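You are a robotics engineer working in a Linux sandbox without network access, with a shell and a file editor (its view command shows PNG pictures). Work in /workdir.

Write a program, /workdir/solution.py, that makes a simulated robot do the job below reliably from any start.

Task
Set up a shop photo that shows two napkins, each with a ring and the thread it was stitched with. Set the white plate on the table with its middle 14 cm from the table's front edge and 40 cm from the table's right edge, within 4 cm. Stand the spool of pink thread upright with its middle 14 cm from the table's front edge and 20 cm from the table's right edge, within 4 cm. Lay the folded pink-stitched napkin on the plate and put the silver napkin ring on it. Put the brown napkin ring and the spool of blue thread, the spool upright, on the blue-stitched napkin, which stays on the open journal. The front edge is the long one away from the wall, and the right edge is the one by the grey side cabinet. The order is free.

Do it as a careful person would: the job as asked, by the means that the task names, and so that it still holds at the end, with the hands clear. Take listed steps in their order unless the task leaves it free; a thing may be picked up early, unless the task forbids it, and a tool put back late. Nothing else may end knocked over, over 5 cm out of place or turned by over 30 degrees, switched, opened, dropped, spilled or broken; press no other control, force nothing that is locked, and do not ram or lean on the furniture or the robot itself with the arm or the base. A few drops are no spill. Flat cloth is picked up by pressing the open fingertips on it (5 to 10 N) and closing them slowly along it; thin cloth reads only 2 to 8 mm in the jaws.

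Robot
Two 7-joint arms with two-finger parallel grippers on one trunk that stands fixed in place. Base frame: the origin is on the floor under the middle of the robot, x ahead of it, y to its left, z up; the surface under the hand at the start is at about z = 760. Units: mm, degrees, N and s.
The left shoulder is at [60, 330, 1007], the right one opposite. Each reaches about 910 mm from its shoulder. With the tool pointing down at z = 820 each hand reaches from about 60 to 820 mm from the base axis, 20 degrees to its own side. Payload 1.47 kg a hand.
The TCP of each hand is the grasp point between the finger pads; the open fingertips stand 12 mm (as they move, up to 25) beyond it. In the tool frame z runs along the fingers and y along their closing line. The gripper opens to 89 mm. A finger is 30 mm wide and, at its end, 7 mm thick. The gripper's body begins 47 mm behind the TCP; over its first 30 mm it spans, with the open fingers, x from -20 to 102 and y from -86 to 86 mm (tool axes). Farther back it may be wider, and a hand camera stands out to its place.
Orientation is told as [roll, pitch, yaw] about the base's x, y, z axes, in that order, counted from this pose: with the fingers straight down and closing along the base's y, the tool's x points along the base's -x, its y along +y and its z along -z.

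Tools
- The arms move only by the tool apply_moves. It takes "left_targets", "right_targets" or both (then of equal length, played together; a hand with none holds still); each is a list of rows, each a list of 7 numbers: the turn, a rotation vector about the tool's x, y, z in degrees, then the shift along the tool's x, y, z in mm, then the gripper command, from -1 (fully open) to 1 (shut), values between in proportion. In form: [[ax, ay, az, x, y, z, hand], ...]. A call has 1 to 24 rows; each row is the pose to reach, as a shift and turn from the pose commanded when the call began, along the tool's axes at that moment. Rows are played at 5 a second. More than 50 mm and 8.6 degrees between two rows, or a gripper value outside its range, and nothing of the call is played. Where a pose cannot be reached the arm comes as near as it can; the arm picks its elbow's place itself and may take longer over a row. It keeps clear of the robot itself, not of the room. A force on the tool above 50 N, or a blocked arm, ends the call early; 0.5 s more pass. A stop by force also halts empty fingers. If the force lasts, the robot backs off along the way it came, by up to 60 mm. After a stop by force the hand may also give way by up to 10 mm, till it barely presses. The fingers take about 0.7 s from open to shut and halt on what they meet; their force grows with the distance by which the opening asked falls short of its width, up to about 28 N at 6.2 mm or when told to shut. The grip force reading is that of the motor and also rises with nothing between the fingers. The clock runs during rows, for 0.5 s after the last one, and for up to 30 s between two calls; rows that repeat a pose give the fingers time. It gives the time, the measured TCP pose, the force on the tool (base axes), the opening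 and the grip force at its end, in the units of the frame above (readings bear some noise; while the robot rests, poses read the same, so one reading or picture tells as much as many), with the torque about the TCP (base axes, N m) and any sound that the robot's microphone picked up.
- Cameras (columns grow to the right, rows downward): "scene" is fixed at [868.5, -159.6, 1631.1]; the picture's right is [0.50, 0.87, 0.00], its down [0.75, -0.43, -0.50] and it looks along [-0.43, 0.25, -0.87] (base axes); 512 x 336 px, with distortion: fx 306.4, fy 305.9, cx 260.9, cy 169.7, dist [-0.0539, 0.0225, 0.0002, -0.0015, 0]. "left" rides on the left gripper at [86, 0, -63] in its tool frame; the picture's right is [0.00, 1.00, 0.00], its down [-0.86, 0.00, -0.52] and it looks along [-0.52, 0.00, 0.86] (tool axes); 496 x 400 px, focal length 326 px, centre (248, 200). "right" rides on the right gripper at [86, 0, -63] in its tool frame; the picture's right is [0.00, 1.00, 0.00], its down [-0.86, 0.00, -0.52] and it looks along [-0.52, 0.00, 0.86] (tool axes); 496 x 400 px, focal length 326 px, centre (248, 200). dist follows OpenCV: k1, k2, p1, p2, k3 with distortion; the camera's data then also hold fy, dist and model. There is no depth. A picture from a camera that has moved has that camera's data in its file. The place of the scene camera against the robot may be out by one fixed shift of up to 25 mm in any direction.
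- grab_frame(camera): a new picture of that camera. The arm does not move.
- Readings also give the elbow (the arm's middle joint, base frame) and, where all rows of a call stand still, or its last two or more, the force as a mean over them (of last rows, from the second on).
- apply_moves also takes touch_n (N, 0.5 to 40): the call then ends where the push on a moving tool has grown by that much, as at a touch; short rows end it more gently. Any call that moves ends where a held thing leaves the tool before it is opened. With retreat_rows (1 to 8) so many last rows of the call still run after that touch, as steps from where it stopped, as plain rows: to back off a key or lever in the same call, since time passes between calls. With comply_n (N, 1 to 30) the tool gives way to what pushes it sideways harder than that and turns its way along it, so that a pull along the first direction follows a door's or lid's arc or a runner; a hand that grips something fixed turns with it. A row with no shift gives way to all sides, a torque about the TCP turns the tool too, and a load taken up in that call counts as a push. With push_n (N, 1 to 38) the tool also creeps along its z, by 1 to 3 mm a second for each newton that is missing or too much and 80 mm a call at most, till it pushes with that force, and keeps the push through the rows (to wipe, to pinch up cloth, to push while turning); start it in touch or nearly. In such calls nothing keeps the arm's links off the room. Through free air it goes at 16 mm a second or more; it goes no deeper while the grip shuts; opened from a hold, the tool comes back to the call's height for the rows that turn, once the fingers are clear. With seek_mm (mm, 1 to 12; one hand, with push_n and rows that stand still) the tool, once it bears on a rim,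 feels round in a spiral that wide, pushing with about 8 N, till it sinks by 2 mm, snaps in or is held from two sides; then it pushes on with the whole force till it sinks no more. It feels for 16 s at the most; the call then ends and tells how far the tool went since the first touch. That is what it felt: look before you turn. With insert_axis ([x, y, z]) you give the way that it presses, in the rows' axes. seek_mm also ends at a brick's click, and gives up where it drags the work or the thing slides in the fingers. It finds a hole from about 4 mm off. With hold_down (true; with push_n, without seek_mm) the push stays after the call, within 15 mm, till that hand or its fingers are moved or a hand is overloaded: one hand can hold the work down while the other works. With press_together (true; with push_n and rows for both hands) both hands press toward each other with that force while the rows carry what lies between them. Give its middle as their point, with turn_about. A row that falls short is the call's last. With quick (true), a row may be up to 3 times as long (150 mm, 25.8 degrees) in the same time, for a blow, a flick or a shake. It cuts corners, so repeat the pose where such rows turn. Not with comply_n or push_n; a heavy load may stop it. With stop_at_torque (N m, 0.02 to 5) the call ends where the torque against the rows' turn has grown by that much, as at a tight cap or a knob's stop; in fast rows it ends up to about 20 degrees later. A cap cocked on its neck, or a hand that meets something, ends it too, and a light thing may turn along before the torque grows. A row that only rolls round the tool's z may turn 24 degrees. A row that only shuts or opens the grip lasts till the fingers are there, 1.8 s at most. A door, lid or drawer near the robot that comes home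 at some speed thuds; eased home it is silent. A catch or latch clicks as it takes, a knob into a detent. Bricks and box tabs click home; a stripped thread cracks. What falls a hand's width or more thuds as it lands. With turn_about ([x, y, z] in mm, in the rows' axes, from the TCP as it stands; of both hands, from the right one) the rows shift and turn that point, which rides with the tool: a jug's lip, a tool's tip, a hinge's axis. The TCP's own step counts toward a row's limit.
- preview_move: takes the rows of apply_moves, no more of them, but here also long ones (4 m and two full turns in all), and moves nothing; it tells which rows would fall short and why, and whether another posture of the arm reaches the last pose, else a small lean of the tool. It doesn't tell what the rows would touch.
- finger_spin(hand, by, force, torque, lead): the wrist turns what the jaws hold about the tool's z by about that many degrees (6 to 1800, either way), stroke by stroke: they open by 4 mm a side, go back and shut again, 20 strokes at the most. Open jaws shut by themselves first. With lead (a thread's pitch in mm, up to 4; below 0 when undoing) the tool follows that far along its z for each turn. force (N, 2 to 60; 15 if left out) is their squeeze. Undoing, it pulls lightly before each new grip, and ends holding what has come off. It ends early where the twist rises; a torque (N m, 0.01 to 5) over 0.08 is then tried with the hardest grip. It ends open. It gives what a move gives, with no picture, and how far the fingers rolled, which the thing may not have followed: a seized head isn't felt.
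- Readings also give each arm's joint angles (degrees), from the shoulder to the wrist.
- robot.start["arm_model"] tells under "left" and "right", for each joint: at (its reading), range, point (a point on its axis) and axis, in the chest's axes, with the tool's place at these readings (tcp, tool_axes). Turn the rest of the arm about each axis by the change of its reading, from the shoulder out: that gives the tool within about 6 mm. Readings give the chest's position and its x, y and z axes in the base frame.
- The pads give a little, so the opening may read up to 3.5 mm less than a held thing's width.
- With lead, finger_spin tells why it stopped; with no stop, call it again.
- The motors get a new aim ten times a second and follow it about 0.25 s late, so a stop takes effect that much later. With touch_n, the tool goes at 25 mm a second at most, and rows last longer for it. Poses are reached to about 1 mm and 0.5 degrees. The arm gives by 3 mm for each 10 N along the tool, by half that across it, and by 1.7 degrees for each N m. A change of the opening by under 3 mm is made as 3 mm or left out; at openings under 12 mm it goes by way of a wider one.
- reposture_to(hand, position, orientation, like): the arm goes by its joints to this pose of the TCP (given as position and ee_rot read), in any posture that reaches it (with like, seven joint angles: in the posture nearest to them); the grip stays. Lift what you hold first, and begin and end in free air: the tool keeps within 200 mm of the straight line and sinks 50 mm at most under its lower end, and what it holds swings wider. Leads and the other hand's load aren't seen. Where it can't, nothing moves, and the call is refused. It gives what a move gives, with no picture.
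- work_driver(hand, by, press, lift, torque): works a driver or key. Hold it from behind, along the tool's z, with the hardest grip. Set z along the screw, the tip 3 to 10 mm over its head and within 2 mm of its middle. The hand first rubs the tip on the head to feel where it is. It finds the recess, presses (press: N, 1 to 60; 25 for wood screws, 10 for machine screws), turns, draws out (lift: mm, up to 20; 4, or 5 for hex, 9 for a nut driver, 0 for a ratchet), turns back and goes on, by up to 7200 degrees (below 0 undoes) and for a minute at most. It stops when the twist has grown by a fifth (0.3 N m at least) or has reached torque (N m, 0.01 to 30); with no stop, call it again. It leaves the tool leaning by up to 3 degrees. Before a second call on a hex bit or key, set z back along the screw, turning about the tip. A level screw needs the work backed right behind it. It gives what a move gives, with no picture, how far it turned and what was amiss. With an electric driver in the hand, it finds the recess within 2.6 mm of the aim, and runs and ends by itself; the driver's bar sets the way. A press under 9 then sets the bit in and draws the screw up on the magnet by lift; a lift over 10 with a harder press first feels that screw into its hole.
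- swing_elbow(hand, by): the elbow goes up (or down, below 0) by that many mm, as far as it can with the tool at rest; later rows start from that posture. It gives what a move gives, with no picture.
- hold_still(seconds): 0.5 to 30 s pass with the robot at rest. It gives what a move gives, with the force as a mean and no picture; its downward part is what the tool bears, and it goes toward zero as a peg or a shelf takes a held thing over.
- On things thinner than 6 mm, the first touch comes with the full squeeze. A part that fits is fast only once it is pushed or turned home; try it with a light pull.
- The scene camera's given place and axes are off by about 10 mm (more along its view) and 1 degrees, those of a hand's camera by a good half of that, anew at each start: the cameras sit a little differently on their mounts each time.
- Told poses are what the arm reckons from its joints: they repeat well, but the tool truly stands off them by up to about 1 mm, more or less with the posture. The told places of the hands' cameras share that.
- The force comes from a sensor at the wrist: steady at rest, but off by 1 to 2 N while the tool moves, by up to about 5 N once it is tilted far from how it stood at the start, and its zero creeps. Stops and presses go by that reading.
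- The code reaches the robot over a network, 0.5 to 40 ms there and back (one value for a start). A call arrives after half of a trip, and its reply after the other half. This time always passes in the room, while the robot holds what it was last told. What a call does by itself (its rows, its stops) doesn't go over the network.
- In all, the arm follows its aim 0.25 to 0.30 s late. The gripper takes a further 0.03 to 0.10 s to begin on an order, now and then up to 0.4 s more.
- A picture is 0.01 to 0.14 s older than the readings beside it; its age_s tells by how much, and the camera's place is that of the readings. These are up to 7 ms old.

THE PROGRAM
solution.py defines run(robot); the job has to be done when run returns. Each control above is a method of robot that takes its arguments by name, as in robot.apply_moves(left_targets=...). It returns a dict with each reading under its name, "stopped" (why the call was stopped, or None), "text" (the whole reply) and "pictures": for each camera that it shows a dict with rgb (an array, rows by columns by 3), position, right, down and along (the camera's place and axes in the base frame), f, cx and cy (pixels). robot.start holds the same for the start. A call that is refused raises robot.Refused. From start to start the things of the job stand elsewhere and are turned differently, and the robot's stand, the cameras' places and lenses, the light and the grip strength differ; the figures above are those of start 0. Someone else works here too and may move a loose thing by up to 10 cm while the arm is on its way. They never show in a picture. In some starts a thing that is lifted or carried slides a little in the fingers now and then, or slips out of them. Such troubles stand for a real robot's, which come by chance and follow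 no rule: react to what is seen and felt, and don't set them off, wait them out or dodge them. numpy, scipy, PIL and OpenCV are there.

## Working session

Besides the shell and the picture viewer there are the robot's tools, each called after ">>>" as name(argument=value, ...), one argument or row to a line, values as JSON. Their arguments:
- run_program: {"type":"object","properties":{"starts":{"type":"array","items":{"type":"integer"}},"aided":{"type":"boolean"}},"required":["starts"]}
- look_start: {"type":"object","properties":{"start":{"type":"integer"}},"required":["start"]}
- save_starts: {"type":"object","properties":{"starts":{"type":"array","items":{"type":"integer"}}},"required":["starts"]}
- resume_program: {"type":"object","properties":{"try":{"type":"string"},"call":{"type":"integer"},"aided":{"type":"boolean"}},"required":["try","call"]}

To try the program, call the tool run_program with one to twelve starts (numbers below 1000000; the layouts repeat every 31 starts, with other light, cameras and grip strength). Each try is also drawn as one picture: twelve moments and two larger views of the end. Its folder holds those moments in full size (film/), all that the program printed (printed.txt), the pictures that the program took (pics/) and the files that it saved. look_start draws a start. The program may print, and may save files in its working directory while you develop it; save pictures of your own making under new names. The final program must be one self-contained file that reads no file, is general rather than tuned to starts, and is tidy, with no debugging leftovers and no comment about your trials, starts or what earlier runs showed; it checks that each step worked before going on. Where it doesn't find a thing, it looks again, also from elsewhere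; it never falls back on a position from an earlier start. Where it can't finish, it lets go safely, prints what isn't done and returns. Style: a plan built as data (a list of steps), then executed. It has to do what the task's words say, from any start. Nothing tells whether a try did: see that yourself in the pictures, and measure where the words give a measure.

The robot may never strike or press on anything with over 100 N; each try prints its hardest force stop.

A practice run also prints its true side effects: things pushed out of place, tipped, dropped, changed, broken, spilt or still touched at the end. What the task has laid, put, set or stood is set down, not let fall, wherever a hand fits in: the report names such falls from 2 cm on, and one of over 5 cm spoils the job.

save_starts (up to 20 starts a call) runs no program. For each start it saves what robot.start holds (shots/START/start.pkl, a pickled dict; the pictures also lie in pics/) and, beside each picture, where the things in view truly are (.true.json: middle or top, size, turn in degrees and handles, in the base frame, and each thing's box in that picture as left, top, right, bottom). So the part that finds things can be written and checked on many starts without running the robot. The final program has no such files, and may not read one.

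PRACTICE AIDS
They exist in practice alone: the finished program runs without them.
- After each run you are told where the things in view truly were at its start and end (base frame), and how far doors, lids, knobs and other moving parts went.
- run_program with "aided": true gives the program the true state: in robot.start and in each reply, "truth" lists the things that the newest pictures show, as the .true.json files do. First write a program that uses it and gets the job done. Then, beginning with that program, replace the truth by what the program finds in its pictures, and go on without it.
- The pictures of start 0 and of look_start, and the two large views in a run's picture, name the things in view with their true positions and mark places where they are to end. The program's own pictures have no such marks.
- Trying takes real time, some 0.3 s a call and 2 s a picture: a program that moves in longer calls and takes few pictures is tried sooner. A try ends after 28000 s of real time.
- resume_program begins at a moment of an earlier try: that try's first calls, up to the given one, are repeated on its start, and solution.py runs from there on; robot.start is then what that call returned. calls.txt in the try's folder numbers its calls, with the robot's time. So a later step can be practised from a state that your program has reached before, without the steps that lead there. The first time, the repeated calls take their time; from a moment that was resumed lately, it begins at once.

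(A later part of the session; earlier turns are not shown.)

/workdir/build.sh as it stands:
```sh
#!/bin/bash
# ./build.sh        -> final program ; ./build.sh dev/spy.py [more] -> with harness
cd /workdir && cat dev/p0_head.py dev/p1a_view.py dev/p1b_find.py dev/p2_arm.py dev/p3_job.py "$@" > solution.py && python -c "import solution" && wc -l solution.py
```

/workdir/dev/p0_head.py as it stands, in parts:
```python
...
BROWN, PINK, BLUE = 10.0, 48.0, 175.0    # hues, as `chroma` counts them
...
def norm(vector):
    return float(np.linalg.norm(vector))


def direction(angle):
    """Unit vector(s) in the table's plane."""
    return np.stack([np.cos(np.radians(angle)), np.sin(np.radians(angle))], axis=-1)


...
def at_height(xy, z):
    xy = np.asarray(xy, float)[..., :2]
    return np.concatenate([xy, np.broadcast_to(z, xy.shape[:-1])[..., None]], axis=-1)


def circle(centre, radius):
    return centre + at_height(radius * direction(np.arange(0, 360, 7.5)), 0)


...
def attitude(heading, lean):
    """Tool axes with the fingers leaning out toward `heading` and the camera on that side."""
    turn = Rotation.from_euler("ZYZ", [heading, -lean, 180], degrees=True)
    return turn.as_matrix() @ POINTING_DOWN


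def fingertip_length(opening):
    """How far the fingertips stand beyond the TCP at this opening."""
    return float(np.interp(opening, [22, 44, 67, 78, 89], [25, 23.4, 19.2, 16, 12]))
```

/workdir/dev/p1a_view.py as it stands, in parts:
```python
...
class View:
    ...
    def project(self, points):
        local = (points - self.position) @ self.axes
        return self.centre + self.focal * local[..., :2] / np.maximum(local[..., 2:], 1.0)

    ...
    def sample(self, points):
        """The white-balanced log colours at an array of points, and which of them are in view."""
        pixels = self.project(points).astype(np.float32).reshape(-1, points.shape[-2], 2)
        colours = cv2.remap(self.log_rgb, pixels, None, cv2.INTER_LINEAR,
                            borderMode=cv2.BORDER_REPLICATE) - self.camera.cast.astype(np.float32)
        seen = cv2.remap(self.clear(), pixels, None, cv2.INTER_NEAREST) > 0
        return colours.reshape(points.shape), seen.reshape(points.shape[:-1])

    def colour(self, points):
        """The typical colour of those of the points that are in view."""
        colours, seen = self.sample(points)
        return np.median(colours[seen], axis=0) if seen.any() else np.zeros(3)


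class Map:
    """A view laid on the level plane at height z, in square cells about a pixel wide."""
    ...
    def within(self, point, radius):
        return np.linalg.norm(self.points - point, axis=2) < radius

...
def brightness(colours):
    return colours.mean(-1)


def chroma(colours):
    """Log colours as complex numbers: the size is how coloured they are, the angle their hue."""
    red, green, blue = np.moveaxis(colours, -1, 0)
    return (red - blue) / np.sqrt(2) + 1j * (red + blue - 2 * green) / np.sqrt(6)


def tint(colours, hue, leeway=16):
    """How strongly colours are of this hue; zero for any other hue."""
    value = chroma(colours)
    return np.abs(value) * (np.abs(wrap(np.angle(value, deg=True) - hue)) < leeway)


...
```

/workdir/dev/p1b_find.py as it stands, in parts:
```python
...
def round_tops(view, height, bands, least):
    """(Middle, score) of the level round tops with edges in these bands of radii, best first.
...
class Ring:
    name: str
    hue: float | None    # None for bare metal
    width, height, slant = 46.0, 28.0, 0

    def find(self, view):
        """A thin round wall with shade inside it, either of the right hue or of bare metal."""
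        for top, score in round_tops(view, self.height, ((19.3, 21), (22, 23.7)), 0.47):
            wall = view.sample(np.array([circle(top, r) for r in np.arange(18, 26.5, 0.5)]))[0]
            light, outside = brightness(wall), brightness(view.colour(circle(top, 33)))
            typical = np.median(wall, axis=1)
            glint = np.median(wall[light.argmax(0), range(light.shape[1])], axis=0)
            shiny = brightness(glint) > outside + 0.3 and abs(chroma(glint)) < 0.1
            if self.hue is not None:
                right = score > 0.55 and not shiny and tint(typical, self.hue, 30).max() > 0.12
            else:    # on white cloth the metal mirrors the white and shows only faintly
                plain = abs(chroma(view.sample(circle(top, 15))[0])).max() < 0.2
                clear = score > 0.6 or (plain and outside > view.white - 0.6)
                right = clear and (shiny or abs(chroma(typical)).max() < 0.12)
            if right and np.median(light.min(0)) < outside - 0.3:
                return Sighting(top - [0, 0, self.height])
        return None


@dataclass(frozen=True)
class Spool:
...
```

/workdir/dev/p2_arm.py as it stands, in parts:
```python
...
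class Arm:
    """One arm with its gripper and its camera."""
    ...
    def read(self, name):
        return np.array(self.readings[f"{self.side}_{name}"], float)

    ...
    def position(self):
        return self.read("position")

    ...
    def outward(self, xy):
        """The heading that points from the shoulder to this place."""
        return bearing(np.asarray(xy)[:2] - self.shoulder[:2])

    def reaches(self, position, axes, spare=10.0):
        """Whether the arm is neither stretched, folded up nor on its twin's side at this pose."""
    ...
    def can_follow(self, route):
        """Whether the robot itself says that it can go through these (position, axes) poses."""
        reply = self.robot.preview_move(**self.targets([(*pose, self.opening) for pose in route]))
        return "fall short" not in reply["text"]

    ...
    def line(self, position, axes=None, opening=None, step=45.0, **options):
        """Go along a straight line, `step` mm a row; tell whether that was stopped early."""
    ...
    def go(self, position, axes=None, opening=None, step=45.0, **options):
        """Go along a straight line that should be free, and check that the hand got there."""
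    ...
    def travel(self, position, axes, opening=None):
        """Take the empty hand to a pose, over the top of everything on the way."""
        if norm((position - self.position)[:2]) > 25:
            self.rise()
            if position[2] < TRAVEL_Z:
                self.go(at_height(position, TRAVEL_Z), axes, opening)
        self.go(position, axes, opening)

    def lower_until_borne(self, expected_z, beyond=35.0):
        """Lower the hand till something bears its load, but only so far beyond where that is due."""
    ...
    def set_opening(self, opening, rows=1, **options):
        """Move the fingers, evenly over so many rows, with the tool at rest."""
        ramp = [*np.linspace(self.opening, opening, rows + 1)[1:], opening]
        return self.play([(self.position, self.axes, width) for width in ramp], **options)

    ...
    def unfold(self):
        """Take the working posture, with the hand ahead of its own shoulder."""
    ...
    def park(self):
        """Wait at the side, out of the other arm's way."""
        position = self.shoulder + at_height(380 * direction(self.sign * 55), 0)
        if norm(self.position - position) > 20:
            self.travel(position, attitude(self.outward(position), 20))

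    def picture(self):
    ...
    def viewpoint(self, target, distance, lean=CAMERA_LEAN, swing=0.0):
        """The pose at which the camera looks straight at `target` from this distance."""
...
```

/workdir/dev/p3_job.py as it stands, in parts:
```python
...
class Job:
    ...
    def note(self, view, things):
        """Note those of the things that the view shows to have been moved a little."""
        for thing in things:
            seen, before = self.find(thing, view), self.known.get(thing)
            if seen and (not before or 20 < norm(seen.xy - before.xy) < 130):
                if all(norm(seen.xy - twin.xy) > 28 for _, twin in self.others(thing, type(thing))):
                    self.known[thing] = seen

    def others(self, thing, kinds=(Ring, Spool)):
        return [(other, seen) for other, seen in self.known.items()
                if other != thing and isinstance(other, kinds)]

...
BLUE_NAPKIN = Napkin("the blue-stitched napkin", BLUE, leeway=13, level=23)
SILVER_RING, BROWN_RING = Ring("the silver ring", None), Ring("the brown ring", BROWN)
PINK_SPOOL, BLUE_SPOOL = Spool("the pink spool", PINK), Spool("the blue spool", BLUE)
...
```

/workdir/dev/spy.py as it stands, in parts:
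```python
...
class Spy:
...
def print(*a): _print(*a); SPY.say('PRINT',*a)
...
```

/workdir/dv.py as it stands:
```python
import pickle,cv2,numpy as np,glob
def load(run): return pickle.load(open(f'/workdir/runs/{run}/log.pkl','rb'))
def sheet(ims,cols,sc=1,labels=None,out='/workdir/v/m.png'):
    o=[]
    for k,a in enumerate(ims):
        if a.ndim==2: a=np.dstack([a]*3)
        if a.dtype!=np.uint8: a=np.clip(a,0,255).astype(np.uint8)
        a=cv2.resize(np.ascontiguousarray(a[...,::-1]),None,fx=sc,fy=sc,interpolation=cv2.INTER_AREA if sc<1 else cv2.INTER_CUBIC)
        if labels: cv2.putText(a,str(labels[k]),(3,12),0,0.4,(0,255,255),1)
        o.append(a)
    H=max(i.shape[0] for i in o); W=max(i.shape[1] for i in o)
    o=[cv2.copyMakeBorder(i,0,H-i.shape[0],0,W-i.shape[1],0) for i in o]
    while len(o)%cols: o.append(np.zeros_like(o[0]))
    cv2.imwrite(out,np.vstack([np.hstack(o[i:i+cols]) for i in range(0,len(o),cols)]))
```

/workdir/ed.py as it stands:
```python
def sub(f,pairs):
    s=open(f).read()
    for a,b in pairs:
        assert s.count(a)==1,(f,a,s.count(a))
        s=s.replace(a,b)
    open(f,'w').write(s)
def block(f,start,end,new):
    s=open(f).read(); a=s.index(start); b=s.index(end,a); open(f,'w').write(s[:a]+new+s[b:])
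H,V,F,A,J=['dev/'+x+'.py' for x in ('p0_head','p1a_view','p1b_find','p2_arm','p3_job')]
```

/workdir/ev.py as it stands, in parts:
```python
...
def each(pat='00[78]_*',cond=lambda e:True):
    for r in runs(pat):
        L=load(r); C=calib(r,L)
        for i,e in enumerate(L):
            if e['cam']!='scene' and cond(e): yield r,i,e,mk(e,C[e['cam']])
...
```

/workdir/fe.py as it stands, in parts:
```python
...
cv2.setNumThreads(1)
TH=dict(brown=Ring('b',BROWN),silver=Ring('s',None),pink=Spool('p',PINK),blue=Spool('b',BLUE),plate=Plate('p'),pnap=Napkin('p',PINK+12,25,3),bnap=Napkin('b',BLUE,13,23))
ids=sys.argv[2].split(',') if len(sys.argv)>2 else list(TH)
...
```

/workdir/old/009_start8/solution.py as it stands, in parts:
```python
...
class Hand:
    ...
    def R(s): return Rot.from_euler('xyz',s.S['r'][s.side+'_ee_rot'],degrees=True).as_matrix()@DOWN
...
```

```bash
cd /workdir && python - <<'E'
from ev import *
ims=[]
for r,i,e,view in each('013_start16'):
    if i in (119,181):
        for top, score in round_tops(view, 28., ((19.3, 21), (22, 23.7)), 0.47):
            wall = view.sample(np.array([circle(top, r) for r in np.arange(18, 26.5, 0.5)]))[0]
            light, outside = brightness(wall), brightness(view.colour(circle(top, 33)))
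            typical = np.median(wall, axis=1)
            glint = np.median(wall[light.argmax(0), range(light.shape[1])], axis=0)
            print(top,score,brightness(glint)-outside,abs(chroma(typical)),np.angle(chroma(typical),deg=True).round(),brightness(typical)-outside)
            p=view.project(top).astype(int); ims.append(view.rgb[p[1]-50:p[1]+50,p[0]-50:p[0]+50])
sheet(ims,2,3)
E
```

```text
[926.28 192.29 788.  ] 0.8967382 -0.26691675 [0.04 0.04 0.04 0.06 0.09 0.05 0.06 0.06 0.11 0.08 0.05 0.06 0.03 0.03 0.04 0.03 0.03] [ 68.  58.  58.  46.  23.  26.  52.  49.  27.  32.  49.  48.  89.  73.  77. 103.  93.] [-0.55 -0.6  -0.64 -0.71 -0.75 -0.74 -0.81 -0.92 -1.01 -0.88 -0.74 -0.62 -0.51 -0.46 -0.4  -0.36 -0.33]
[1096.23   59.24  813.  ] 0.49366838 0.6808567 [0.56 0.56 0.56 0.55 0.55 0.54 0.55 0.55 0.54 0.54 0.54 0.48 0.36 0.22 0.09 0.04 0.02] [119. 118. 118. 119. 119. 118. 118. 119. 119. 119. 119. 124. 125. 127. 118. 115. 148.] [0.02 0.02 0.02 0.02 0.02 0.02 0.02 0.03 0.04 0.05 0.05 0.08 0.17 0.3  0.49 0.61 0.66]
[926.09 192.17 788.  ] 0.91415834 -0.21628475 [0.04 0.04 0.04 0.04 0.08 0.04 0.05 0.06 0.07 0.08 0.06 0.04 0.03 0.03 0.03 0.03 0.03] [59. 48. 46. 43. 22. 52. 32. 34. 27. 37. 47. 68. 92. 97. 76. 75. 74.] [-0.62 -0.65 -0.68 -0.73 -0.74 -0.71 -0.79 -0.87 -0.97 -0.87 -0.66 -0.47 -0.34 -0.29 -0.24 -0.23 -0.22]
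[1095.08   68.16  813.  ] 0.49407062 0.6757858 [0.56 0.56 0.56 0.55 0.55 0.54 0.53 0.54 0.54 0.53 0.52 0.44 0.35 0.26 0.18 0.1  0.05] [119. 119. 119. 119. 119. 120. 119. 119. 120. 120. 120. 125. 124. 125. 128. 132. 133.] [0.03 0.02 0.02 0.02 0.02 0.02 0.02 0.02 0.03 0.03 0.03 0.07 0.15 0.29 0.44 0.59 0.65]Traceback (most recent call last):
  File "<stdin>", line 12, in <module>
  File "/workdir/dv.py", line 8, in sheet
    a=cv2.resize(np.ascontiguousarray(a[...,::-1]),None,fx=sc,fy=sc,interpolation=cv2.INTER_AREA if sc<1 else cv2.INTER_CUBIC)
cv2.error: OpenCV(4.12.0) /io/opencv/modules/imgproc/src/resize.cpp:4208: error: (-215:Assertion failed) !ssize.empty() in function 'resize'
```

View /workdir/v/m.png

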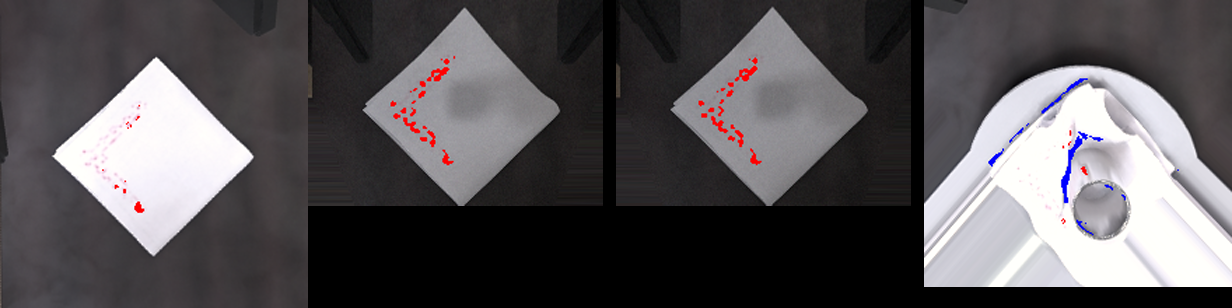

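```bash
cd /workdir && python - <<'E'
from ed import *
block(F,"            if self.hue is not None:\n                right = score","            if right and np",'''            brown = 0 if shiny else tint(typical, BROWN, leeway=30).max()
            if self.metal:    # on white cloth it mirrors the white and shows only faintly
                plain = abs(chroma(view.sample(circle(top, 15))[0])).max() < 0.2
                clear = score > 0.6 or (plain and outside > view.white - 0.6)
                right = clear and brown < 0.075 and (shiny or abs(chroma(typical)).max() < 0.14)
            else:
                right = score > 0.55 and brown > 0.11
''')
sub(F,[("    hue: float | None    # None for bare metal\n","    metal: bool    # or else of brown wood\n"),("either of the right hue or of bare metal","either bright and colourless or brown")])
sub(J,[('''                if all(norm(seen.xy - twin.xy) > 28 for _, twin in self.others(thing, type(thing))):
                    self.known[thing] = seen
''','''                self.known[thing] = seen
'''),('''            return None
        bare =''','''            return None
        if any(norm(seen.xy - twin.xy) < 22 for _, twin in self.others(thing, type(thing))):
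            return None
        bare ='''),
('''SILVER_RING, BROWN_RING = Ring("the silver ring", None), Ring("the brown ring", BROWN)''','''SILVER_RING, BROWN_RING = Ring("the silver ring", metal=True), Ring("the brown ring", metal=False)''')])
E
sed -i "s/Ring('b',BROWN),silver=Ring('s',None)/Ring('b',False),silver=Ring('s',True)/" fe.py; ./build.sh dev/spy.py
```

```text
1143 solution.py
```

>>> run_program(
  starts=[22,23,24,25],
  aided=true,
)

```text
start 22: the program ran to its end; ended at 368 s after 265 calls; force stops 0; side effects: none; picture: runs/024_start22/film.png
truly, at the start (base frame, mm): white plate middle [483.0, 62.0, 768.0], turned -171.0 degrees; table front strip top [445.0, 580.0, 760.0], turned -90.0 degrees; thread spool middle [626.0, -137.0, 783.0], turned 23.0 degrees; thread spool middle [718.0, -143.0, 783.0], turned 91.0 degrees; blue stitched napkin middle [866.0, 93.0, 785.0], its own corners [[950.0, 68.0, 783.0], [948.0, 74.0, 785.0], [944.0, 71.0, 786.0], [945.0, 69.0, 786.0]], 27% lying open; napkin ring middle [535.0, -132.0, 774.0], turned -97.0 degrees; pink stitched napkin middle [445.0, 460.0, 762.0], its own corners [[358.0, 460.0, 761.0], [361.0, 455.0, 762.0], [363.0, 458.0, 763.0], [362.0, 461.0, 763.0]], 27% lying open; napkin ring middle [349.0, -146.0, 774.0], turned -137.0 degrees; right clip lever middle [664.0, 20.0, 788.0], turned to -1.3 degrees (shut -29.0, open 20.0); binder clip middle [652.0, 11.0, 780.0], turned -52.0 degrees; left clip lever middle [662.0, 398.0, 788.0], turned to -1.4 degrees (shut -29.0, open 20.0); binder clip middle [649.0, 406.0, 780.0], turned -123.0 degrees
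truly, at the end (base frame, mm): white plate middle [451.0, 204.0, 768.0], turned -172.0 degrees; table front strip top [445.0, 580.0, 760.0], turned -90.0 degrees; thread spool middle [450.0, 3.0, 781.0], turned 44.0 degrees; thread spool middle [855.0, 61.0, 807.0], turned 108.0 degrees; blue stitched napkin middle [866.0, 93.0, 785.0], its own corners [[950.0, 68.0, 783.0], [948.0, 74.0, 785.0], [944.0, 71.0, 786.0], [945.0, 69.0, 786.0]], 27% lying open; napkin ring middle [873.0, 123.0, 799.0], turned -66.0 degrees; pink stitched napkin middle [450.0, 204.0, 768.0], its own corners [[367.0, 205.0, 774.0], [369.0, 200.0, 774.0], [372.0, 206.0, 775.0], [368.0, 207.0, 776.0]], 26% lying open; napkin ring middle [453.0, 205.0, 782.0], turned -95.0 degrees
truly, parts that move: right clip lever turns from -29 (shut) to 20 (open) degrees: -1.3 at the start, -1.3 to -1.3 on the way, -1.3 at the end; left clip lever turns from -29 (shut) to 20 (open) degrees: -1.4 at the start, -1.4 to -1.4 on the way, -1.4 at the end; napkin box lid turns from 0 (shut) to 150 (open) degrees: -0 at the start, -0 to -0 on the way, -0 at the end; journal cover turns from 180 (shut) to 0 (open) degrees: -0 at the start, -0 to -0 on the way, -0 at the end; basket handle turns from 0 (shut) to 180 (open) degrees: -0 at the start, -0 to -0 on the way, -0 at the end
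Everything is in its place.
clock 367.6 pics 59

start 23: the program ran to its end; ended at 389 s after 273 calls; force stops 0; side effects: none; picture: runs/024_start23/film.png
truly, at the start (base frame, mm): white plate middle [300.0, 109.0, 768.0], turned 11.0 degrees; table front strip top [345.0, 580.0, 760.0], turned -90.0 degrees; thread spool middle [553.0, -168.0, 783.0], turned -18.0 degrees; thread spool middle [769.0, -166.0, 783.0], turned -53.0 degrees; blue stitched napkin middle [766.0, 93.0, 785.0], its own corners [[850.0, 68.0, 783.0], [848.0, 74.0, 785.0], [844.0, 71.0, 786.0], [845.0, 69.0, 786.0]], 27% lying open; napkin ring middle [312.0, -141.0, 774.0], turned -115.0 degrees; pink stitched napkin middle [345.0, 460.0, 762.0], its own corners [[258.0, 460.0, 761.0], [261.0, 455.0, 762.0], [263.0, 458.0, 763.0], [262.0, 461.0, 763.0]], 27% lying open; napkin ring middle [442.0, -52.0, 774.0], turned -20.0 degrees; right clip lever middle [564.0, 20.0, 788.0], turned to -1.3 degrees (shut -29.0, open 20.0); binder clip middle [552.0, 11.0, 780.0], turned -52.0 degrees; left clip lever middle [562.0, 398.0, 788.0], turned to -1.4 degrees (shut -29.0, open 20.0); stained plastic board middle [727.0, 79.0, 767.0], turned -90.0 degrees; binder clip middle [549.0, 406.0, 780.0], turned -123.0 degrees
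truly, at the end (base frame, mm): white plate middle [352.0, 205.0, 768.0], turned 11.0 degrees; table front strip top [345.0, 580.0, 760.0], turned -90.0 degrees; thread spool middle [354.0, 3.0, 781.0], turned 4.0 degrees; thread spool middle [755.0, 57.0, 807.0], turned -35.0 degrees; blue stitched napkin middle [766.0, 93.0, 785.0], its own corners [[850.0, 68.0, 783.0], [848.0, 74.0, 785.0], [844.0, 71.0, 786.0], [845.0, 69.0, 786.0]], 27% lying open; napkin ring middle [773.0, 122.0, 799.0], turned -69.0 degrees; pink stitched napkin middle [352.0, 206.0, 768.0], its own corners [[272.0, 206.0, 774.0], [273.0, 200.0, 774.0], [274.0, 206.0, 775.0], [271.0, 207.0, 777.0]], 26% lying open; napkin ring middle [351.0, 205.0, 782.0], turned 6.0 degrees; left clip lever middle [562.0, 398.0, 788.0], turned to -1.4 degrees (shut -29.0, open 20.0); binder clip middle [549.0, 406.0, 780.0], turned -123.0 degrees
truly, parts that move: right clip lever turns from -29 (shut) to 20 (open) degrees: -1.3 at the start, -1.3 to -1.3 on the way, -1.3 at the end; left clip lever turns from -29 (shut) to 20 (open) degrees: -1.4 at the start, -1.4 to -1.4 on the way, -1.4 at the end; napkin box lid turns from 0 (shut) to 150 (open) degrees: -0 at the start, -0 to -0 on the way, -0 at the end; journal cover turns from 180 (shut) to 0 (open) degrees: -0 at the start, -0 to -0 on the way, -0 at the end; basket handle turns from 0 (shut) to 180 (open) degrees: -0 at the start, -0 to -0 on the way, -0 at the end
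Setback with the pink spool: the pink spool is not seen where it was
Everything is in its place.
clock 389.4 pics 61

start 24: the program ran to its end; ended at 385 s after 264 calls; force stops 0; side effects: none; picture: runs/024_start24/film.png
truly, at the start (base frame, mm): white plate middle [294.0, 124.0, 768.0], turned -176.0 degrees; table front strip top [345.0, 580.0, 760.0], turned -90.0 degrees; thread spool middle [517.0, -128.0, 783.0], turned 50.0 degrees; thread spool middle [564.0, -137.0, 783.0], turned -5.0 degrees; blue stitched napkin middle [766.0, 93.0, 785.0], its own corners [[850.0, 68.0, 783.0], [848.0, 74.0, 785.0], [844.0, 71.0, 786.0], [845.0, 69.0, 786.0]], 27% lying open; napkin ring middle [248.0, -71.0, 774.0], turned 101.0 degrees; pink stitched napkin middle [345.0, 460.0, 762.0], its own corners [[258.0, 460.0, 761.0], [261.0, 455.0, 762.0], [263.0, 458.0, 763.0], [262.0, 461.0, 763.0]], 27% lying open; napkin ring middle [382.0, -62.0, 774.0], turned 113.0 degrees; right clip lever middle [564.0, 20.0, 788.0], turned to -1.3 degrees (shut -29.0, open 20.0); binder clip middle [552.0, 11.0, 780.0], turned -52.0 degrees; left clip lever middle [562.0, 398.0, 788.0], turned to -1.4 degrees (shut -29.0, open 20.0); binder clip middle [549.0, 406.0, 780.0], turned -123.0 degrees; napkin box lid middle [700.0, 343.0, 808.0], turned to -0.0 degrees (shut 0.0, open 150.0); art journal middle [719.0, 116.0, 775.0], turned -90.0 degrees; clear napkin box middle [704.0, 344.0, 795.0], turned -76.0 degrees; red stitched napkin middle [704.0, 345.0, 786.0], its own corners [[630.0, 389.0, 786.0], [630.0, 386.0, 786.0], [634.0, 387.0, 788.0], [634.0, 390.0, 788.0]], 27% lying open
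truly, at the end (base frame, mm): white plate middle [352.0, 205.0, 768.0], turned -174.0 degrees; table front strip top [345.0, 580.0, 760.0], turned -90.0 degrees; thread spool middle [354.0, 5.0, 781.0], turned 91.0 degrees; thread spool middle [755.0, 60.0, 807.0], turned 16.0 degrees; blue stitched napkin middle [766.0, 93.0, 785.0], its own corners [[850.0, 68.0, 783.0], [848.0, 74.0, 785.0], [844.0, 71.0, 786.0], [845.0, 69.0, 786.0]], 27% lying open; napkin ring middle [771.0, 122.0, 799.0], turned 149.0 degrees; pink stitched napkin middle [359.0, 207.0, 769.0], its own corners [[278.0, 207.0, 771.0], [278.0, 202.0, 771.0], [280.0, 206.0, 772.0], [278.0, 208.0, 777.0]], 26% lying open; napkin ring middle [358.0, 205.0, 782.0], turned 135.0 degrees; left clip lever middle [562.0, 398.0, 788.0], turned to -1.4 degrees (shut -29.0, open 20.0); binder clip middle [549.0, 406.0, 780.0], turned -123.0 degrees
truly, parts that move: right clip lever turns from -29 (shut) to 20 (open) degrees: -1.3 at the start, -1.3 to -1.3 on the way, -1.3 at the end; left clip lever turns from -29 (shut) to 20 (open) degrees: -1.4 at the start, -1.4 to -1.4 on the way, -1.4 at the end; napkin box lid turns from 0 (shut) to 150 (open) degrees: -0 at the start, -0 to -0 on the way, -0 at the end; journal cover turns from 180 (shut) to 0 (open) degrees: -0 at the start, -0 to -0 on the way, -0 at the end; basket handle turns from 0 (shut) to 180 (open) degrees: -0 at the start, -0 to -0 on the way, -0 at the end
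Everything is in its place.
clock 384.7 pics 59

start 25: the program ran to its end; ended at 608 s after 464 calls; force stops 0; side effects: thread pink tipped; picture: runs/024_start25/film.png
truly, at the start (base frame, mm): white plate middle [407.0, 106.0, 768.0], turned -10.0 degrees; table front strip top [395.0, 580.0, 760.0], turned -90.0 degrees; thread spool middle [614.0, -151.0, 783.0], turned 123.0 degrees; thread spool middle [751.0, -161.0, 783.0], turned -103.0 degrees; blue stitched napkin middle [816.0, 93.0, 785.0], its own corners [[900.0, 68.0, 783.0], [898.0, 74.0, 785.0], [894.0, 71.0, 786.0], [895.0, 69.0, 786.0]], 27% lying open; napkin ring middle [473.0, -73.0, 774.0], turned 59.0 degrees; pink stitched napkin middle [395.0, 460.0, 762.0], its own corners [[308.0, 460.0, 761.0], [311.0, 455.0, 762.0], [313.0, 458.0, 763.0], [312.0, 461.0, 763.0]], 27% lying open; napkin ring middle [388.0, -107.0, 774.0], turned -159.0 degrees; right clip lever middle [614.0, 20.0, 788.0], turned to -1.3 degrees (shut -29.0, open 20.0); binder clip middle [602.0, 11.0, 780.0], turned -52.0 degrees; left clip lever middle [612.0, 398.0, 788.0], turned to -1.4 degrees (shut -29.0, open 20.0); binder clip middle [599.0, 406.0, 780.0], turned -123.0 degrees; napkin box lid middle [750.0, 343.0, 808.0], turned to -0.0 degrees (shut 0.0, open 150.0); art journal middle [769.0, 116.0, 775.0], turned -90.0 degrees; red stitched napkin middle [754.0, 345.0, 786.0], its own corners [[680.0, 389.0, 786.0], [680.0, 386.0, 786.0], [684.0, 387.0, 788.0], [684.0, 390.0, 788.0]], 27% lying open; clear napkin box middle [754.0, 344.0, 795.0], turned -76.0 degrees
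truly, at the end (base frame, mm): white plate middle [402.0, 203.0, 768.0], turned -11.0 degrees; table front strip top [395.0, 580.0, 760.0], turned -90.0 degrees; thread spool middle [449.0, 1.0, 774.0], turned 108.0 degrees; thread spool middle [806.0, 60.0, 807.0], turned -86.0 degrees; blue stitched napkin middle [816.0, 93.0, 785.0], its own corners [[900.0, 68.0, 783.0], [898.0, 74.0, 785.0], [894.0, 71.0, 786.0], [895.0, 69.0, 786.0]], 27% lying open; napkin ring middle [822.0, 121.0, 799.0], turned 89.0 degrees; pink stitched napkin middle [401.0, 202.0, 768.0], its own corners [[321.0, 200.0, 775.0], [321.0, 195.0, 776.0], [322.0, 199.0, 777.0], [320.0, 201.0, 778.0]], 26% lying open; napkin ring middle [400.0, 202.0, 782.0], turned -126.0 degrees
truly, parts that move: right clip lever turns from -29 (shut) to 20 (open) degrees: -1.3 at the start, -1.3 to -1.3 on the way, -1.3 at the end; left clip lever turns from -29 (shut) to 20 (open) degrees: -1.4 at the start, -1.4 to -1.4 on the way, -1.4 at the end; napkin box lid turns from 0 (shut) to 150 (open) degrees: -0 at the start, -0 to -0 on the way, -0 at the end; journal cover turns from 180 (shut) to 0 (open) degrees: -0 at the start, -0 to -0 on the way, -0 at the end; basket handle turns from 0 (shut) to 180 (open) degrees: -0 at the start, -0 to -0 on the way, -0 at the end
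Setback with the pink spool: the right hand was stopped in row 19 (right hand): the held thing left the tool
Setback with the pink spool: the pink spool was not found
Setback with the pink spool: the pink spool was not found
Setback with the pink spool: the pink spool was not found
Setback with the pink spool: the pink spool was not found
Not done: the pink spool 140 mm from the front edge and 200 mm from the right one
clock 608.0 pics 130
```

```bash
cd /workdir && grep -n "left the tool" -B8 -A12 runs/024_start25/log.txt | cut -c1-200 | head -50; python - <<'E'
from dv import *
L=load('024_start25'); I=[i for i,e in enumerate(L) if e['tag']=='locate:pink'][1:7]
print(I,[t for t in L[I[1]]['truth'] if t['name']=='thread spool'])
L2=load('013_start16'); I2=[i for i,e in enumerate(L2) if e['tag']=='locate:pink' and e['known']['pink']['tilt']>50][:3]
sheet([L[i]['pic']['rgb'] for i in I[:3]]+[L2[i]['pic']['rgb'] for i in I2],3,0.85,I[:3]+I2)
E
```

```text
171-   saw pink [ 613.  -150.3  760. ] 0  err 1.2 
172-pic 40 right confirm:pink stand:pink
173-   saw pink [ 613.2 -150.6  760. ] 0  err 0.9 
174-276.6 stand:pink right [579.4, -161.8, 851.6] F [-0.4, 0.0, 0.1] w 48.0 0.1  
175-279.7 stand:pink right [606.6, -152.0, 798.7] F [0.2, 0.4, -0.4] w 48.0 0.0  
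176-281.7 stand:pink right [606.6, -151.6, 800.0] F [0.0, 0.3, 2.4] w 27.2 6.6  
177-282.9 stand:pink right [606.5, -151.6, 800.0] F [-0.1, 0.1, 2.6] w 27.2 26.5  
178-285.0 stand:pink right [576.9, -162.0, 858.8] F [-0.3, 0.3, -0.4] w 27.2 25.7  
179:289.2 stand:pink right [393.6, -1.8, 860.6] F [-0.2, 0.1, 0.2] w 0.0 21.6 stopped in row 19 (right hand): the held thing left the tool; the commanded pose 
180-291.0 stand:pink right [393.8, -1.9, 860.6] F [0.0, 0.1, 0.2] w 14.1 0.0  
181-292.8 stand:pink right [376.1, -19.5, 906.1] F [0.0, 0.2, 0.1] w 14.1 0.0  
182:PRINT Setback with the pink spool: the right hand was stopped in row 19 (right hand): the held thing left the tool
183-294.1 locate:pink right [347.2, -46.9, 897.5] F [0.1, 0.0, 0.0] w 88.3 0.0  
184-pic 41 right locate:pink
185-   TRUE pink [614.0, -151.0, 783.0] -> [449.0, 1.0, 774.0] 90 None None
186-   MISS pink
187-297.1 locate:pink right [317.6, -76.7, 1032.0] F [-0.1, 0.1, 0.2] w 88.3 0.0  
188-pic 42 right locate:pink
189-   MISS pink
190-301.1 locate:pink right [414.8, 17.9, 919.0] F [-0.1, -0.2, -0.1] w 88.3 0.0  
191-pic 43 right locate:pink
192-   MISS pink
193-304.3 locate:pink right [434.9, -52.0, 964.9] F [0.1, 0.2, 0.0] w 88.3 0.1  
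194-pic 44 right locate:pink
[41, 42, 43, 44, 45, 46] [{'name': 'thread spool', 'centre': [449.0, 1.0, 774.0], 'size': [28.0, 28.0, 43.0], 'yaw': 108.0, 'tilt': 90, 'foot_top_z': [755.0, 793.0]}, {'name': 'thread spool', 'centre': [751.0, -161.0, 783.0], 'size': [28.0, 28.0, 43.0], 'yaw': -103.0, 'tilt': 0, 'foot_top_z': [762.0, 805.0]}]
```

View /workdir/v/m.png

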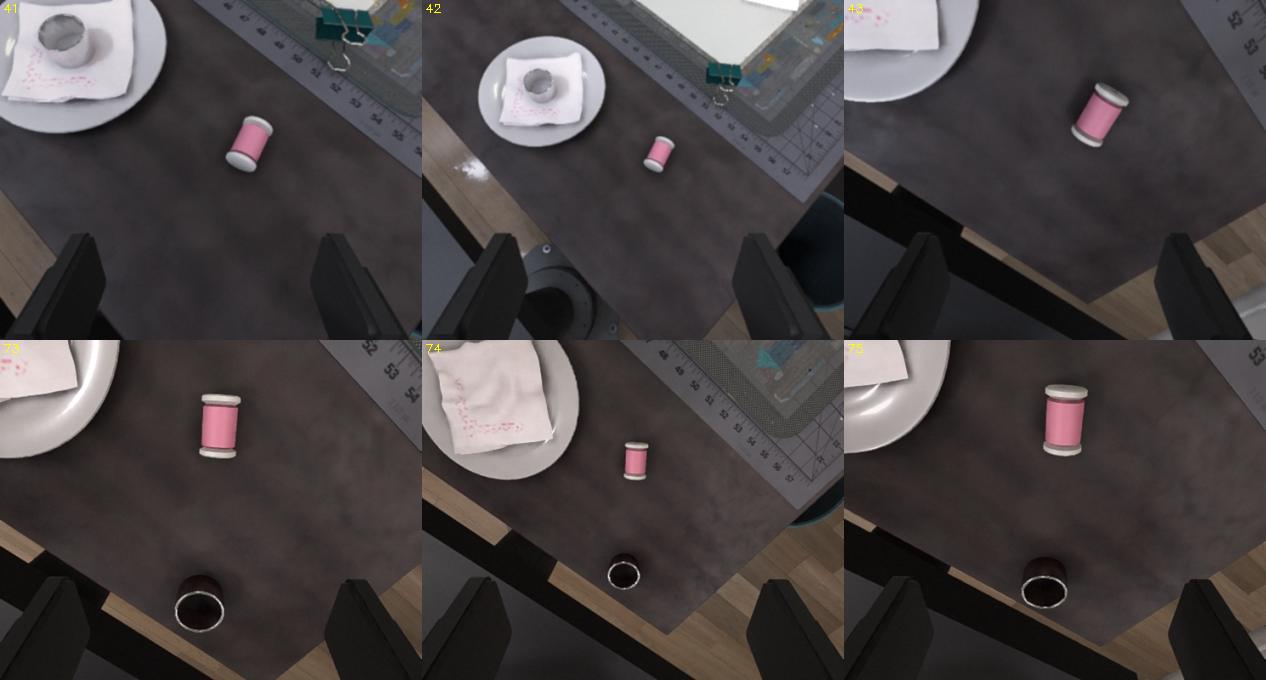

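```bash
cd /workdir && python - <<'E'
import pickle,numpy as np
from ev import *
s=pickle.load(open('shots/0/start.pkl','rb'))
for k in ('left','right'):
    m=s['arm_model'][k]; print(k,m['range'],m['at']); print(np.array(m['point']).round().tolist(),m['tcp'])
ims=[]
for pat,I in (('024_start25',(41,42,43,44,45,46,47)),('013_start16',(73,74,75,76,77,78,79))):
  for r,i,e,v in each(pat):
    if i in I:
        c=np.array(e['known']['pink']['centre']); ch=Map(v,774,margin=60); idx=np.argwhere(ch.within(c,1.5))[0]; n=int(40/ch.cell)
        sl=np.s_[idx[0]-n:idx[0]+n,idx[1]-n:idx[1]+n]
        t=tint(ch.colours,PINK)[sl]; m=t>0.2
        ims.append(cv2.resize(np.vstack([np.exp(ch.colours[sl]),np.dstack([t*500]*3)]).astype(np.float32),(160,320)))
        z=chroma(v.colour(circle(c,6))); print(i,round(norm((v.position-c)[:2])/(v.position[2]-c[2]),2),round(abs(z),2),round(np.angle(z,deg=True)),round(m.sum()*ch.cell**2),round(v.white-brightness(v.colour(circle(c,6))),2))
sheet(ims,7,1)
E
```

```text
left [[-175.0, 175.0], [-116.0, 118.0], [-175.0, 175.0], [-3.0, 181.0], [-175.0, 175.0], [-95.0, 178.0], [-175.0, 175.0]] [65.98, -21.1, -43.49, 114.0, -14.46, 81.94, -153.45]
[[60.0, 330.0, 0.0], [60.0, 330.0, 0.0], [17.0, 426.0, 273.0], [64.0, 409.0, 287.0], [386.0, 270.0, 313.0], [386.0, 270.0, 313.0], [454.0, 236.0, 216.0]] [453.7, 235.6, 66.2]
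right [[-175.0, 175.0], [-116.0, 118.0], [-175.0, 175.0], [-3.0, 181.0], [-175.0, 175.0], [-95.0, 178.0], [-175.0, 175.0]] [86.85, -19.45, -51.71, 112.36, -15.45, 80.26, -140.48]
[[60.0, -330.0, 0.0], [60.0, -330.0, 0.0], [55.0, -427.0, 276.0], [98.0, -399.0, 287.0], [381.0, -192.0, 303.0], [381.0, -192.0, 303.0], [440.0, -144.0, 206.0]] [440.2, -144.3, 56.6]
41 0.44 0.31 56 876 0.35
42 0.39 0.31 56 909 0.34
43 0.41 0.29 56 926 0.32
44 0.16 0.32 55 908 0.52
45 0.37 0.33 56 915 0.53
46 0.44 0.31 55 951 0.22
47 0.21 0.31 54 907 0.24
73 0.06 0.31 55 885 0.28
74 0.16 0.3 56 926 0.28
75 0.25 0.3 56 883 0.27
76 0.25 0.31 56 922 0.31
77 0.35 0.3 56 926 0.26
78 0.38 0.31 56 937 0.01
79 0.37 0.31 56 946 0.06
```

View /workdir/v/m.png

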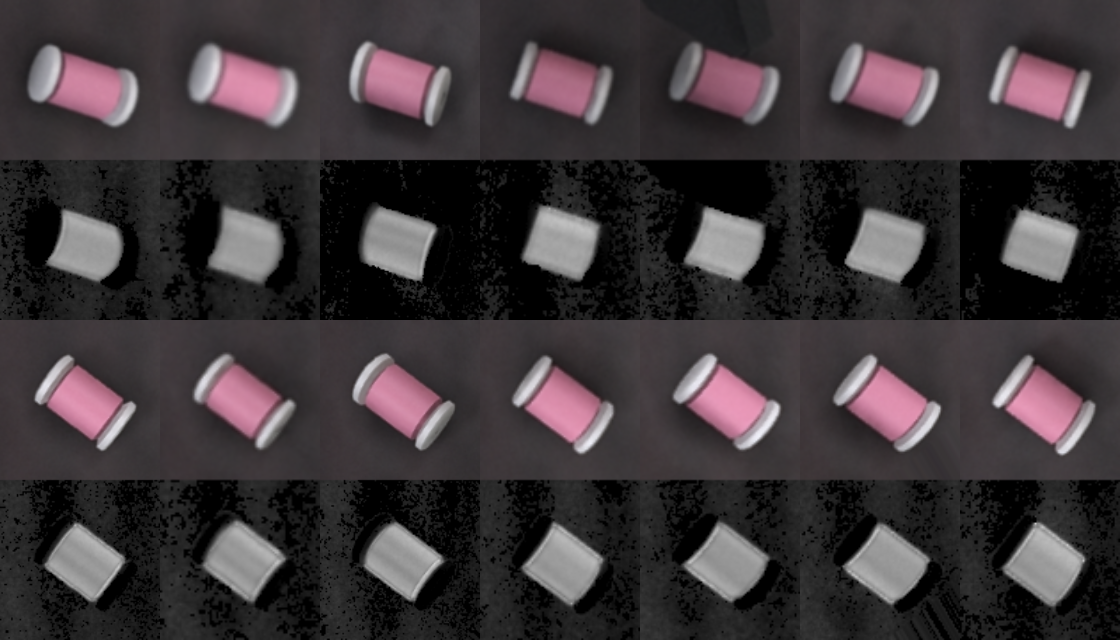

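```bash
cd /workdir && cat > dev/x5.py <<'E'
def run(robot):
    global SPY
    S=SPY=Spy(robot)
    try: trial(S)
    except Exception: print('EXC',traceback.format_exc()[-300:])
    pickle.dump(S.log,open('log.pkl','wb'))
def links(S,arm):
    m=S.start['arm_model'][arm.side]; P=np.array(m['point']); X=np.array(m['axis']); q=arm.read('joint angles')-m['at']
    for j in range(7):
        T=Rotation.from_rotvec(X[j]*q[j],degrees=True); P[j+1:]=P[j]+T.apply(P[j+1:]-P[j]) if j<6 else P[j+1:]
        if j<6: X[j+1:]=T.apply(X[j+1:])
    return (P[[3,4,6]]+S.start['chest position']).round().astype(int).tolist(), arm.read('joint angles').round().astype(int).tolist()
def trial(S):
    L=Arm(S,'left'); R=Arm(S,'right'); R.unfold(); L.unfold(); L.park()
    C=lambda i:np.array(S.known[i]['centre'])
    O=at_height(C('pnap')-[140,660,0],760); spot=O+[190,190,0]
    def pose(grip,h,lean):
        A=attitude(h,lean); return grip-(fingertip_length(28)-9)*A[:,2],A
    for k in range(2):
        for _ in range(3):
            c=C('pink'); h=R.outward(c) if k==0 else H
            P,A=pose(c+[0,0,8] if k==0 else at_height(c[:2]+7*direction(h),776),h,-15)
            R.travel(P+[0,0,55],A,48); R.picture()
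            if norm(C('pink')-c)<2: break
        print(R.line(P,A,step=5,touch_n=3)); R.set_opening(22,3); R.set_opening(0); print('w',R.width,links(S,R))
        R.go(P+[0,0,60],A,step=10); H=R.outward(spot)+10
        Q,B=pose(spot+[0,0,19 if k==0 else 28.5],H,75)
        print(R.reaches(Q,B),R.can_follow([(Q+[0,0,60],B),(Q,B)]))
        R.go(Q+[0,0,60],B,step=14); R.lower_until_borne(Q[2],6); print(R.position-Q,R.upward_force,links(S,R))
        R.opening=24; R.set_opening(44,3); R.go(R.position+[0,0,60],step=10)
        R.travel(*R.viewpoint(spot+[0,0,30],170,20),89); R.picture(); print(S.known['pink'])
    R.travel(*R.viewpoint(spot+[0,0,30],170,45),89); R.picture(); R.park()
E
./build.sh dev/spy.py dev/x5.py
```

```text
1175 solution.py
```

```bash
cd /workdir && python - <<'E'
import json,glob,numpy as np
for s in range(31):
    T=json.load(open(glob.glob(f'shots/{s}/**/*scene*.true.json',recursive=True)[0])); T=T if isinstance(T,list) else T['things']
    n=[t for t in T if t['name']=='pink stitched napkin']; b=[t for t in T if t['name']=='blue stitched napkin']
    O=np.array(n[0]['centre'][:2])-[140,660] if n else np.array(b[0]['centre'][:2])-[561,293]
    g=lambda nm:[(np.array(t['centre'][:2])-O).astype(int).tolist() for t in T if t['name']==nm]
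    print(s,O.astype(int),'pl',*g('white plate'),'r',*g('napkin ring'),'s',*g('thread spool'))
E
```

```text
0 [ 205 -200] pl [134, 304] r [160, 76] [238, 117] s [316, 63] [529, 36]
1 [ 305 -250] pl [159, 317] r [250, 95] [36, 56] s [382, 31] [569, 44]
2 [ 305 -200] pl [84, 326] r [177, 83] [250, 166] s [386, 33] [474, 44]
3 [ 255 -249] pl [117, 488] r [167, 84] [48, 54] s [398, 39] [501, 50]
4 [ 205 -150] pl [154, 286] r [241, 118] [92, 86] s [370, 68] [559, 63]
5 [ 305 -200] pl [140, 286] r [232, 52] [133, 132] s [321, 36] [429, 40]
6 [ 305 -250] pl [179, 302] r [33, 140] [33, 206] s [300, 74] [361, 64]
7 [ 205 -150] pl [120, 317] r [242, 140] [118, 117] s [309, 56] [489, 43]
8 [ 255 -200] pl [125, 303] r [228, 130] [44, 56] s [404, 61] [551, 76]
9 [ 205 -250] pl [111, 501] r [259, 108] [86, 97] s [335, 60] [388, 68]
10 [ 255 -200] pl [116, 305] r [255, 149] [164, 129] s [384, 66] [517, 47]
11 [ 255 -250] pl [130, 228] r [211, 69] [75, 74] s [328, 40] [429, 56]
12 [ 205 -150] pl [114, 257] r [247, 59] [82, 61] s [343, 34] [468, 34]
13 [ 205 -200] pl [144, 285] r [238, 100] [26, 60] s [396, 45] [526, 56]
14 [ 205 -200] pl [113, 233] r [187, 70] [102, 56] s [341, 42] [557, 63]
15 [ 305 -200] pl [137, 291] r [246, 89] [121, 53] s [305, 64] [396, 56]
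16 [ 255 -250] pl [116, 499] r [211, 80] [62, 140] s [397, 46] [525, 59]
17 [ 255 -250] pl [151, 283] r [138, 80] [32, 65] s [417, 64] [563, 75]
18 [ 305 -200] pl [140, 318] r [228, 138] [110, 70] s [359, 43] [567, 31]
19 [ 205 -200] pl [133, 307] r [257, 94] [131, 124] s [348, 25] [416, 51]
20 [ 205 -200] pl [150, 266] r [244, 117] [170, 108] s [386, 58] [459, 55]
21 [ 255 -200] pl [101, 274] r [268, 96] [51, 69] s [313, 27] [534, 53]
22 [ 305 -200] pl [178, 262] r [230, 68] [44, 54] s [321, 63] [413, 57]
23 [ 205 -200] pl [95, 309] r [107, 59] [237, 148] s [348, 32] [564, 34]
24 [ 205 -200] pl [89, 324] r [43, 129] [177, 138] s [312, 72] [359, 63]
25 [ 255 -200] pl [152, 306] r [218, 127] [133, 93] s [359, 49] [496, 39]
26 [ 305 -150] pl [162, 280] r [243, 64] [134, 71] s [304, 52] [380, 46]
27 [ 255 -200] pl [110, 263] r [243, 79] [50, 74] s [363, 75] [514, 59]
28 [ 255 -200] pl [128, 272] r [186, 50] [90, 53] s [377, 50] [525, 25]
29 [ 205 -150] pl [173, 285] r [249, 88] [155, 88] s [327, 35] [417, 39]
30 [ 255 -200] pl [126, 305] r [197, 72] [110, 115] s [464, 64] [555, 57]
```

```bash
cd /workdir && sed -i 's/spot=O+\[190,190,0\]/spot=O+[150,300,0]/' dev/x5.py && ./build.sh dev/spy.py dev/x5.py
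```

```text
1175 solution.py
```

>>> run_program(
  starts=[3],
  aided=true,
)

```text
start 3: the program ran to its end; ended at 65 s after 57 calls; force stops 0; side effects: thread pink tipped; thread pink is still touched; picture: runs/025_start3/film.png
truly, at the start (base frame, mm): white plate middle [372.0, 239.0, 768.0], turned -85.0 degrees; table front strip top [395.0, 530.0, 760.0], turned -90.0 degrees; thread spool middle [653.0, -210.0, 783.0], turned -143.0 degrees; thread spool middle [756.0, -199.0, 783.0], turned -13.0 degrees; blue stitched napkin middle [816.0, 43.0, 785.0], its own corners [[900.0, 18.0, 783.0], [898.0, 24.0, 785.0], [894.0, 21.0, 786.0], [895.0, 19.0, 786.0]], 27% lying open; napkin ring middle [422.0, -165.0, 774.0], turned 78.0 degrees; pink stitched napkin middle [395.0, 411.0, 762.0], its own corners [[309.0, 411.0, 761.0], [311.0, 407.0, 762.0], [314.0, 409.0, 763.0], [313.0, 413.0, 763.0]], 27% lying open; napkin ring middle [303.0, -195.0, 774.0], turned 134.0 degrees; left clip lever middle [612.0, 348.0, 788.0], turned to -1.4 degrees (shut -29.0, open 20.0); binder clip middle [599.0, 356.0, 780.0], turned -123.0 degrees; right clip lever middle [614.0, -30.0, 788.0], turned to -1.3 degrees (shut -29.0, open 20.0); binder clip middle [602.0, -39.0, 780.0], turned -52.0 degrees; napkin box lid middle [750.0, 293.0, 808.0], turned to -0.0 degrees (shut 0.0, open 150.0); red stitched napkin middle [754.0, 295.0, 786.0], its own corners [[680.0, 339.0, 786.0], [680.0, 336.0, 786.0], [684.0, 337.0, 788.0], [684.0, 340.0, 788.0]], 27% lying open; clear napkin box middle [754.0, 294.0, 795.0], turned -76.0 degrees; journal cover middle [770.0, 275.0, 776.0], turned to -0.0 degrees (shut 180.0, open 0.0)
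truly, at the end (base frame, mm): white plate middle [372.0, 239.0, 768.0], turned -85.0 degrees; table front strip top [395.0, 530.0, 760.0], turned -90.0 degrees; thread spool middle [409.0, 57.0, 828.0], turned -32.0 degrees; thread spool middle [756.0, -199.0, 783.0], turned -13.0 degrees; blue stitched napkin middle [816.0, 43.0, 785.0], its own corners [[900.0, 18.0, 783.0], [898.0, 24.0, 785.0], [894.0, 21.0, 786.0], [895.0, 19.0, 786.0]], 27% lying open; napkin ring middle [422.0, -165.0, 774.0], turned 78.0 degrees; pink stitched napkin middle [395.0, 411.0, 762.0], its own corners [[309.0, 411.0, 761.0], [311.0, 407.0, 762.0], [314.0, 409.0, 763.0], [313.0, 413.0, 763.0]], 27% lying open; napkin ring middle [303.0, -195.0, 774.0], turned 134.0 degrees; binder clip middle [602.0, -39.0, 780.0], turned -52.0 degrees; right clip lever middle [614.0, -30.0, 788.0], turned to -1.3 degrees (shut -29.0, open 20.0); art journal middle [769.0, 66.0, 775.0], turned -90.0 degrees; left clip lever middle [612.0, 348.0, 788.0], turned to -1.4 degrees (shut -29.0, open 20.0); binder clip middle [599.0, 356.0, 780.0], turned -123.0 degrees; stained plastic board middle [777.0, 29.0, 767.0], turned -90.0 degrees; napkin box lid middle [750.0, 293.0, 808.0], turned to -0.0 degrees (shut 0.0, open 150.0); glass work board middle [816.0, 151.0, 764.0], turned -90.0 degrees
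truly, parts that move: left clip lever turns from -29 (shut) to 20 (open) degrees: -1.4 at the start, -1.4 to -1.4 on the way, -1.4 at the end; right clip lever turns from -29 (shut) to 20 (open) degrees: -1.3 at the start, -1.3 to -1.3 on the way, -1.3 at the end; napkin box lid turns from 0 (shut) to 150 (open) degrees: -0 at the start, -0 to -0 on the way, -0 at the end; journal cover turns from 180 (shut) to 0 (open) degrees: -0 at the start, -0 to -0 on the way, -0 at the end; basket handle turns from 0 (shut) to 180 (open) degrees: -0 at the start, -0 to -0 on the way, -0 at the end
False
w 27.2 ([[345, -393, 1066], [662, -242, 1062], [696, -201, 951]], [-22, 76, 77, 62, -65, 99, 27])
True True
EXC  else 'right'
             ~~~~~~~~~~~~~~~^^^^^
           ~~~~~~~~~~~~^^
Refused: row 1 steps farther than a row can; nothing moved
```

```bash
cd /workdir && tail -48 runs/025_start3/log.txt | head -14 | cut -c1-200; tail -5 runs/025_start3/calls.txt | cut -c1-300
```

```text
35.7 - right [397.6, 38.5, 831.1] F [0.2, 0.2, 0.8] w 27.2 26.9  
36.4 - right [397.6, 38.5, 831.1] F [0.2, 0.3, 0.6] w 27.2 26.9  
37.1 - right [397.6, 38.5, 831.1] F [0.1, 0.3, 0.8] w 27.2 26.6  
37.9 - right [397.6, 38.5, 831.1] F [-0.1, 0.2, 0.8] w 27.2 26.7  
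38.6 - right [397.6, 38.5, 831.1] F [0.1, 0.2, 0.8] w 27.2 27.0  
39.4 - right [397.6, 38.5, 831.1] F [0.1, 0.2, 1.0] w 27.2 27.0  
40.1 - right [397.6, 38.5, 831.1] F [0.0, 0.3, 0.9] w 27.2 27.5  
40.8 - right [397.6, 38.5, 831.1] F [0.0, 0.1, 0.9] w 27.2 27.7  
41.6 - right [397.6, 38.5, 831.1] F [0.0, 0.4, 1.0] w 27.2 26.7  
42.3 - right [397.6, 38.5, 831.1] F [0.1, 0.3, 0.7] w 27.2 27.2  
43.0 - right [397.6, 38.5, 831.1] F [0.1, 0.2, 0.9] w 27.2 26.9  
43.8 - right [397.6, 38.5, 831.1] F [0.1, 0.2, 0.8] w 27.2 26.3  
44.5 - right [397.6, 38.5, 831.1] F [0.0, 0.3, 0.8] w 27.2 26.8  
45.2 - right [397.6, 38.5, 831.1] F [0.0, 0.3, 0.9] w 27.2 26.8  
52 61.4 s apply_moves
53 62.1 s apply_moves
54 62.9 s apply_moves
55 63.6 s apply_moves
56 64.6 s hold_still
```

View /workdir/runs/025_start3/film.png

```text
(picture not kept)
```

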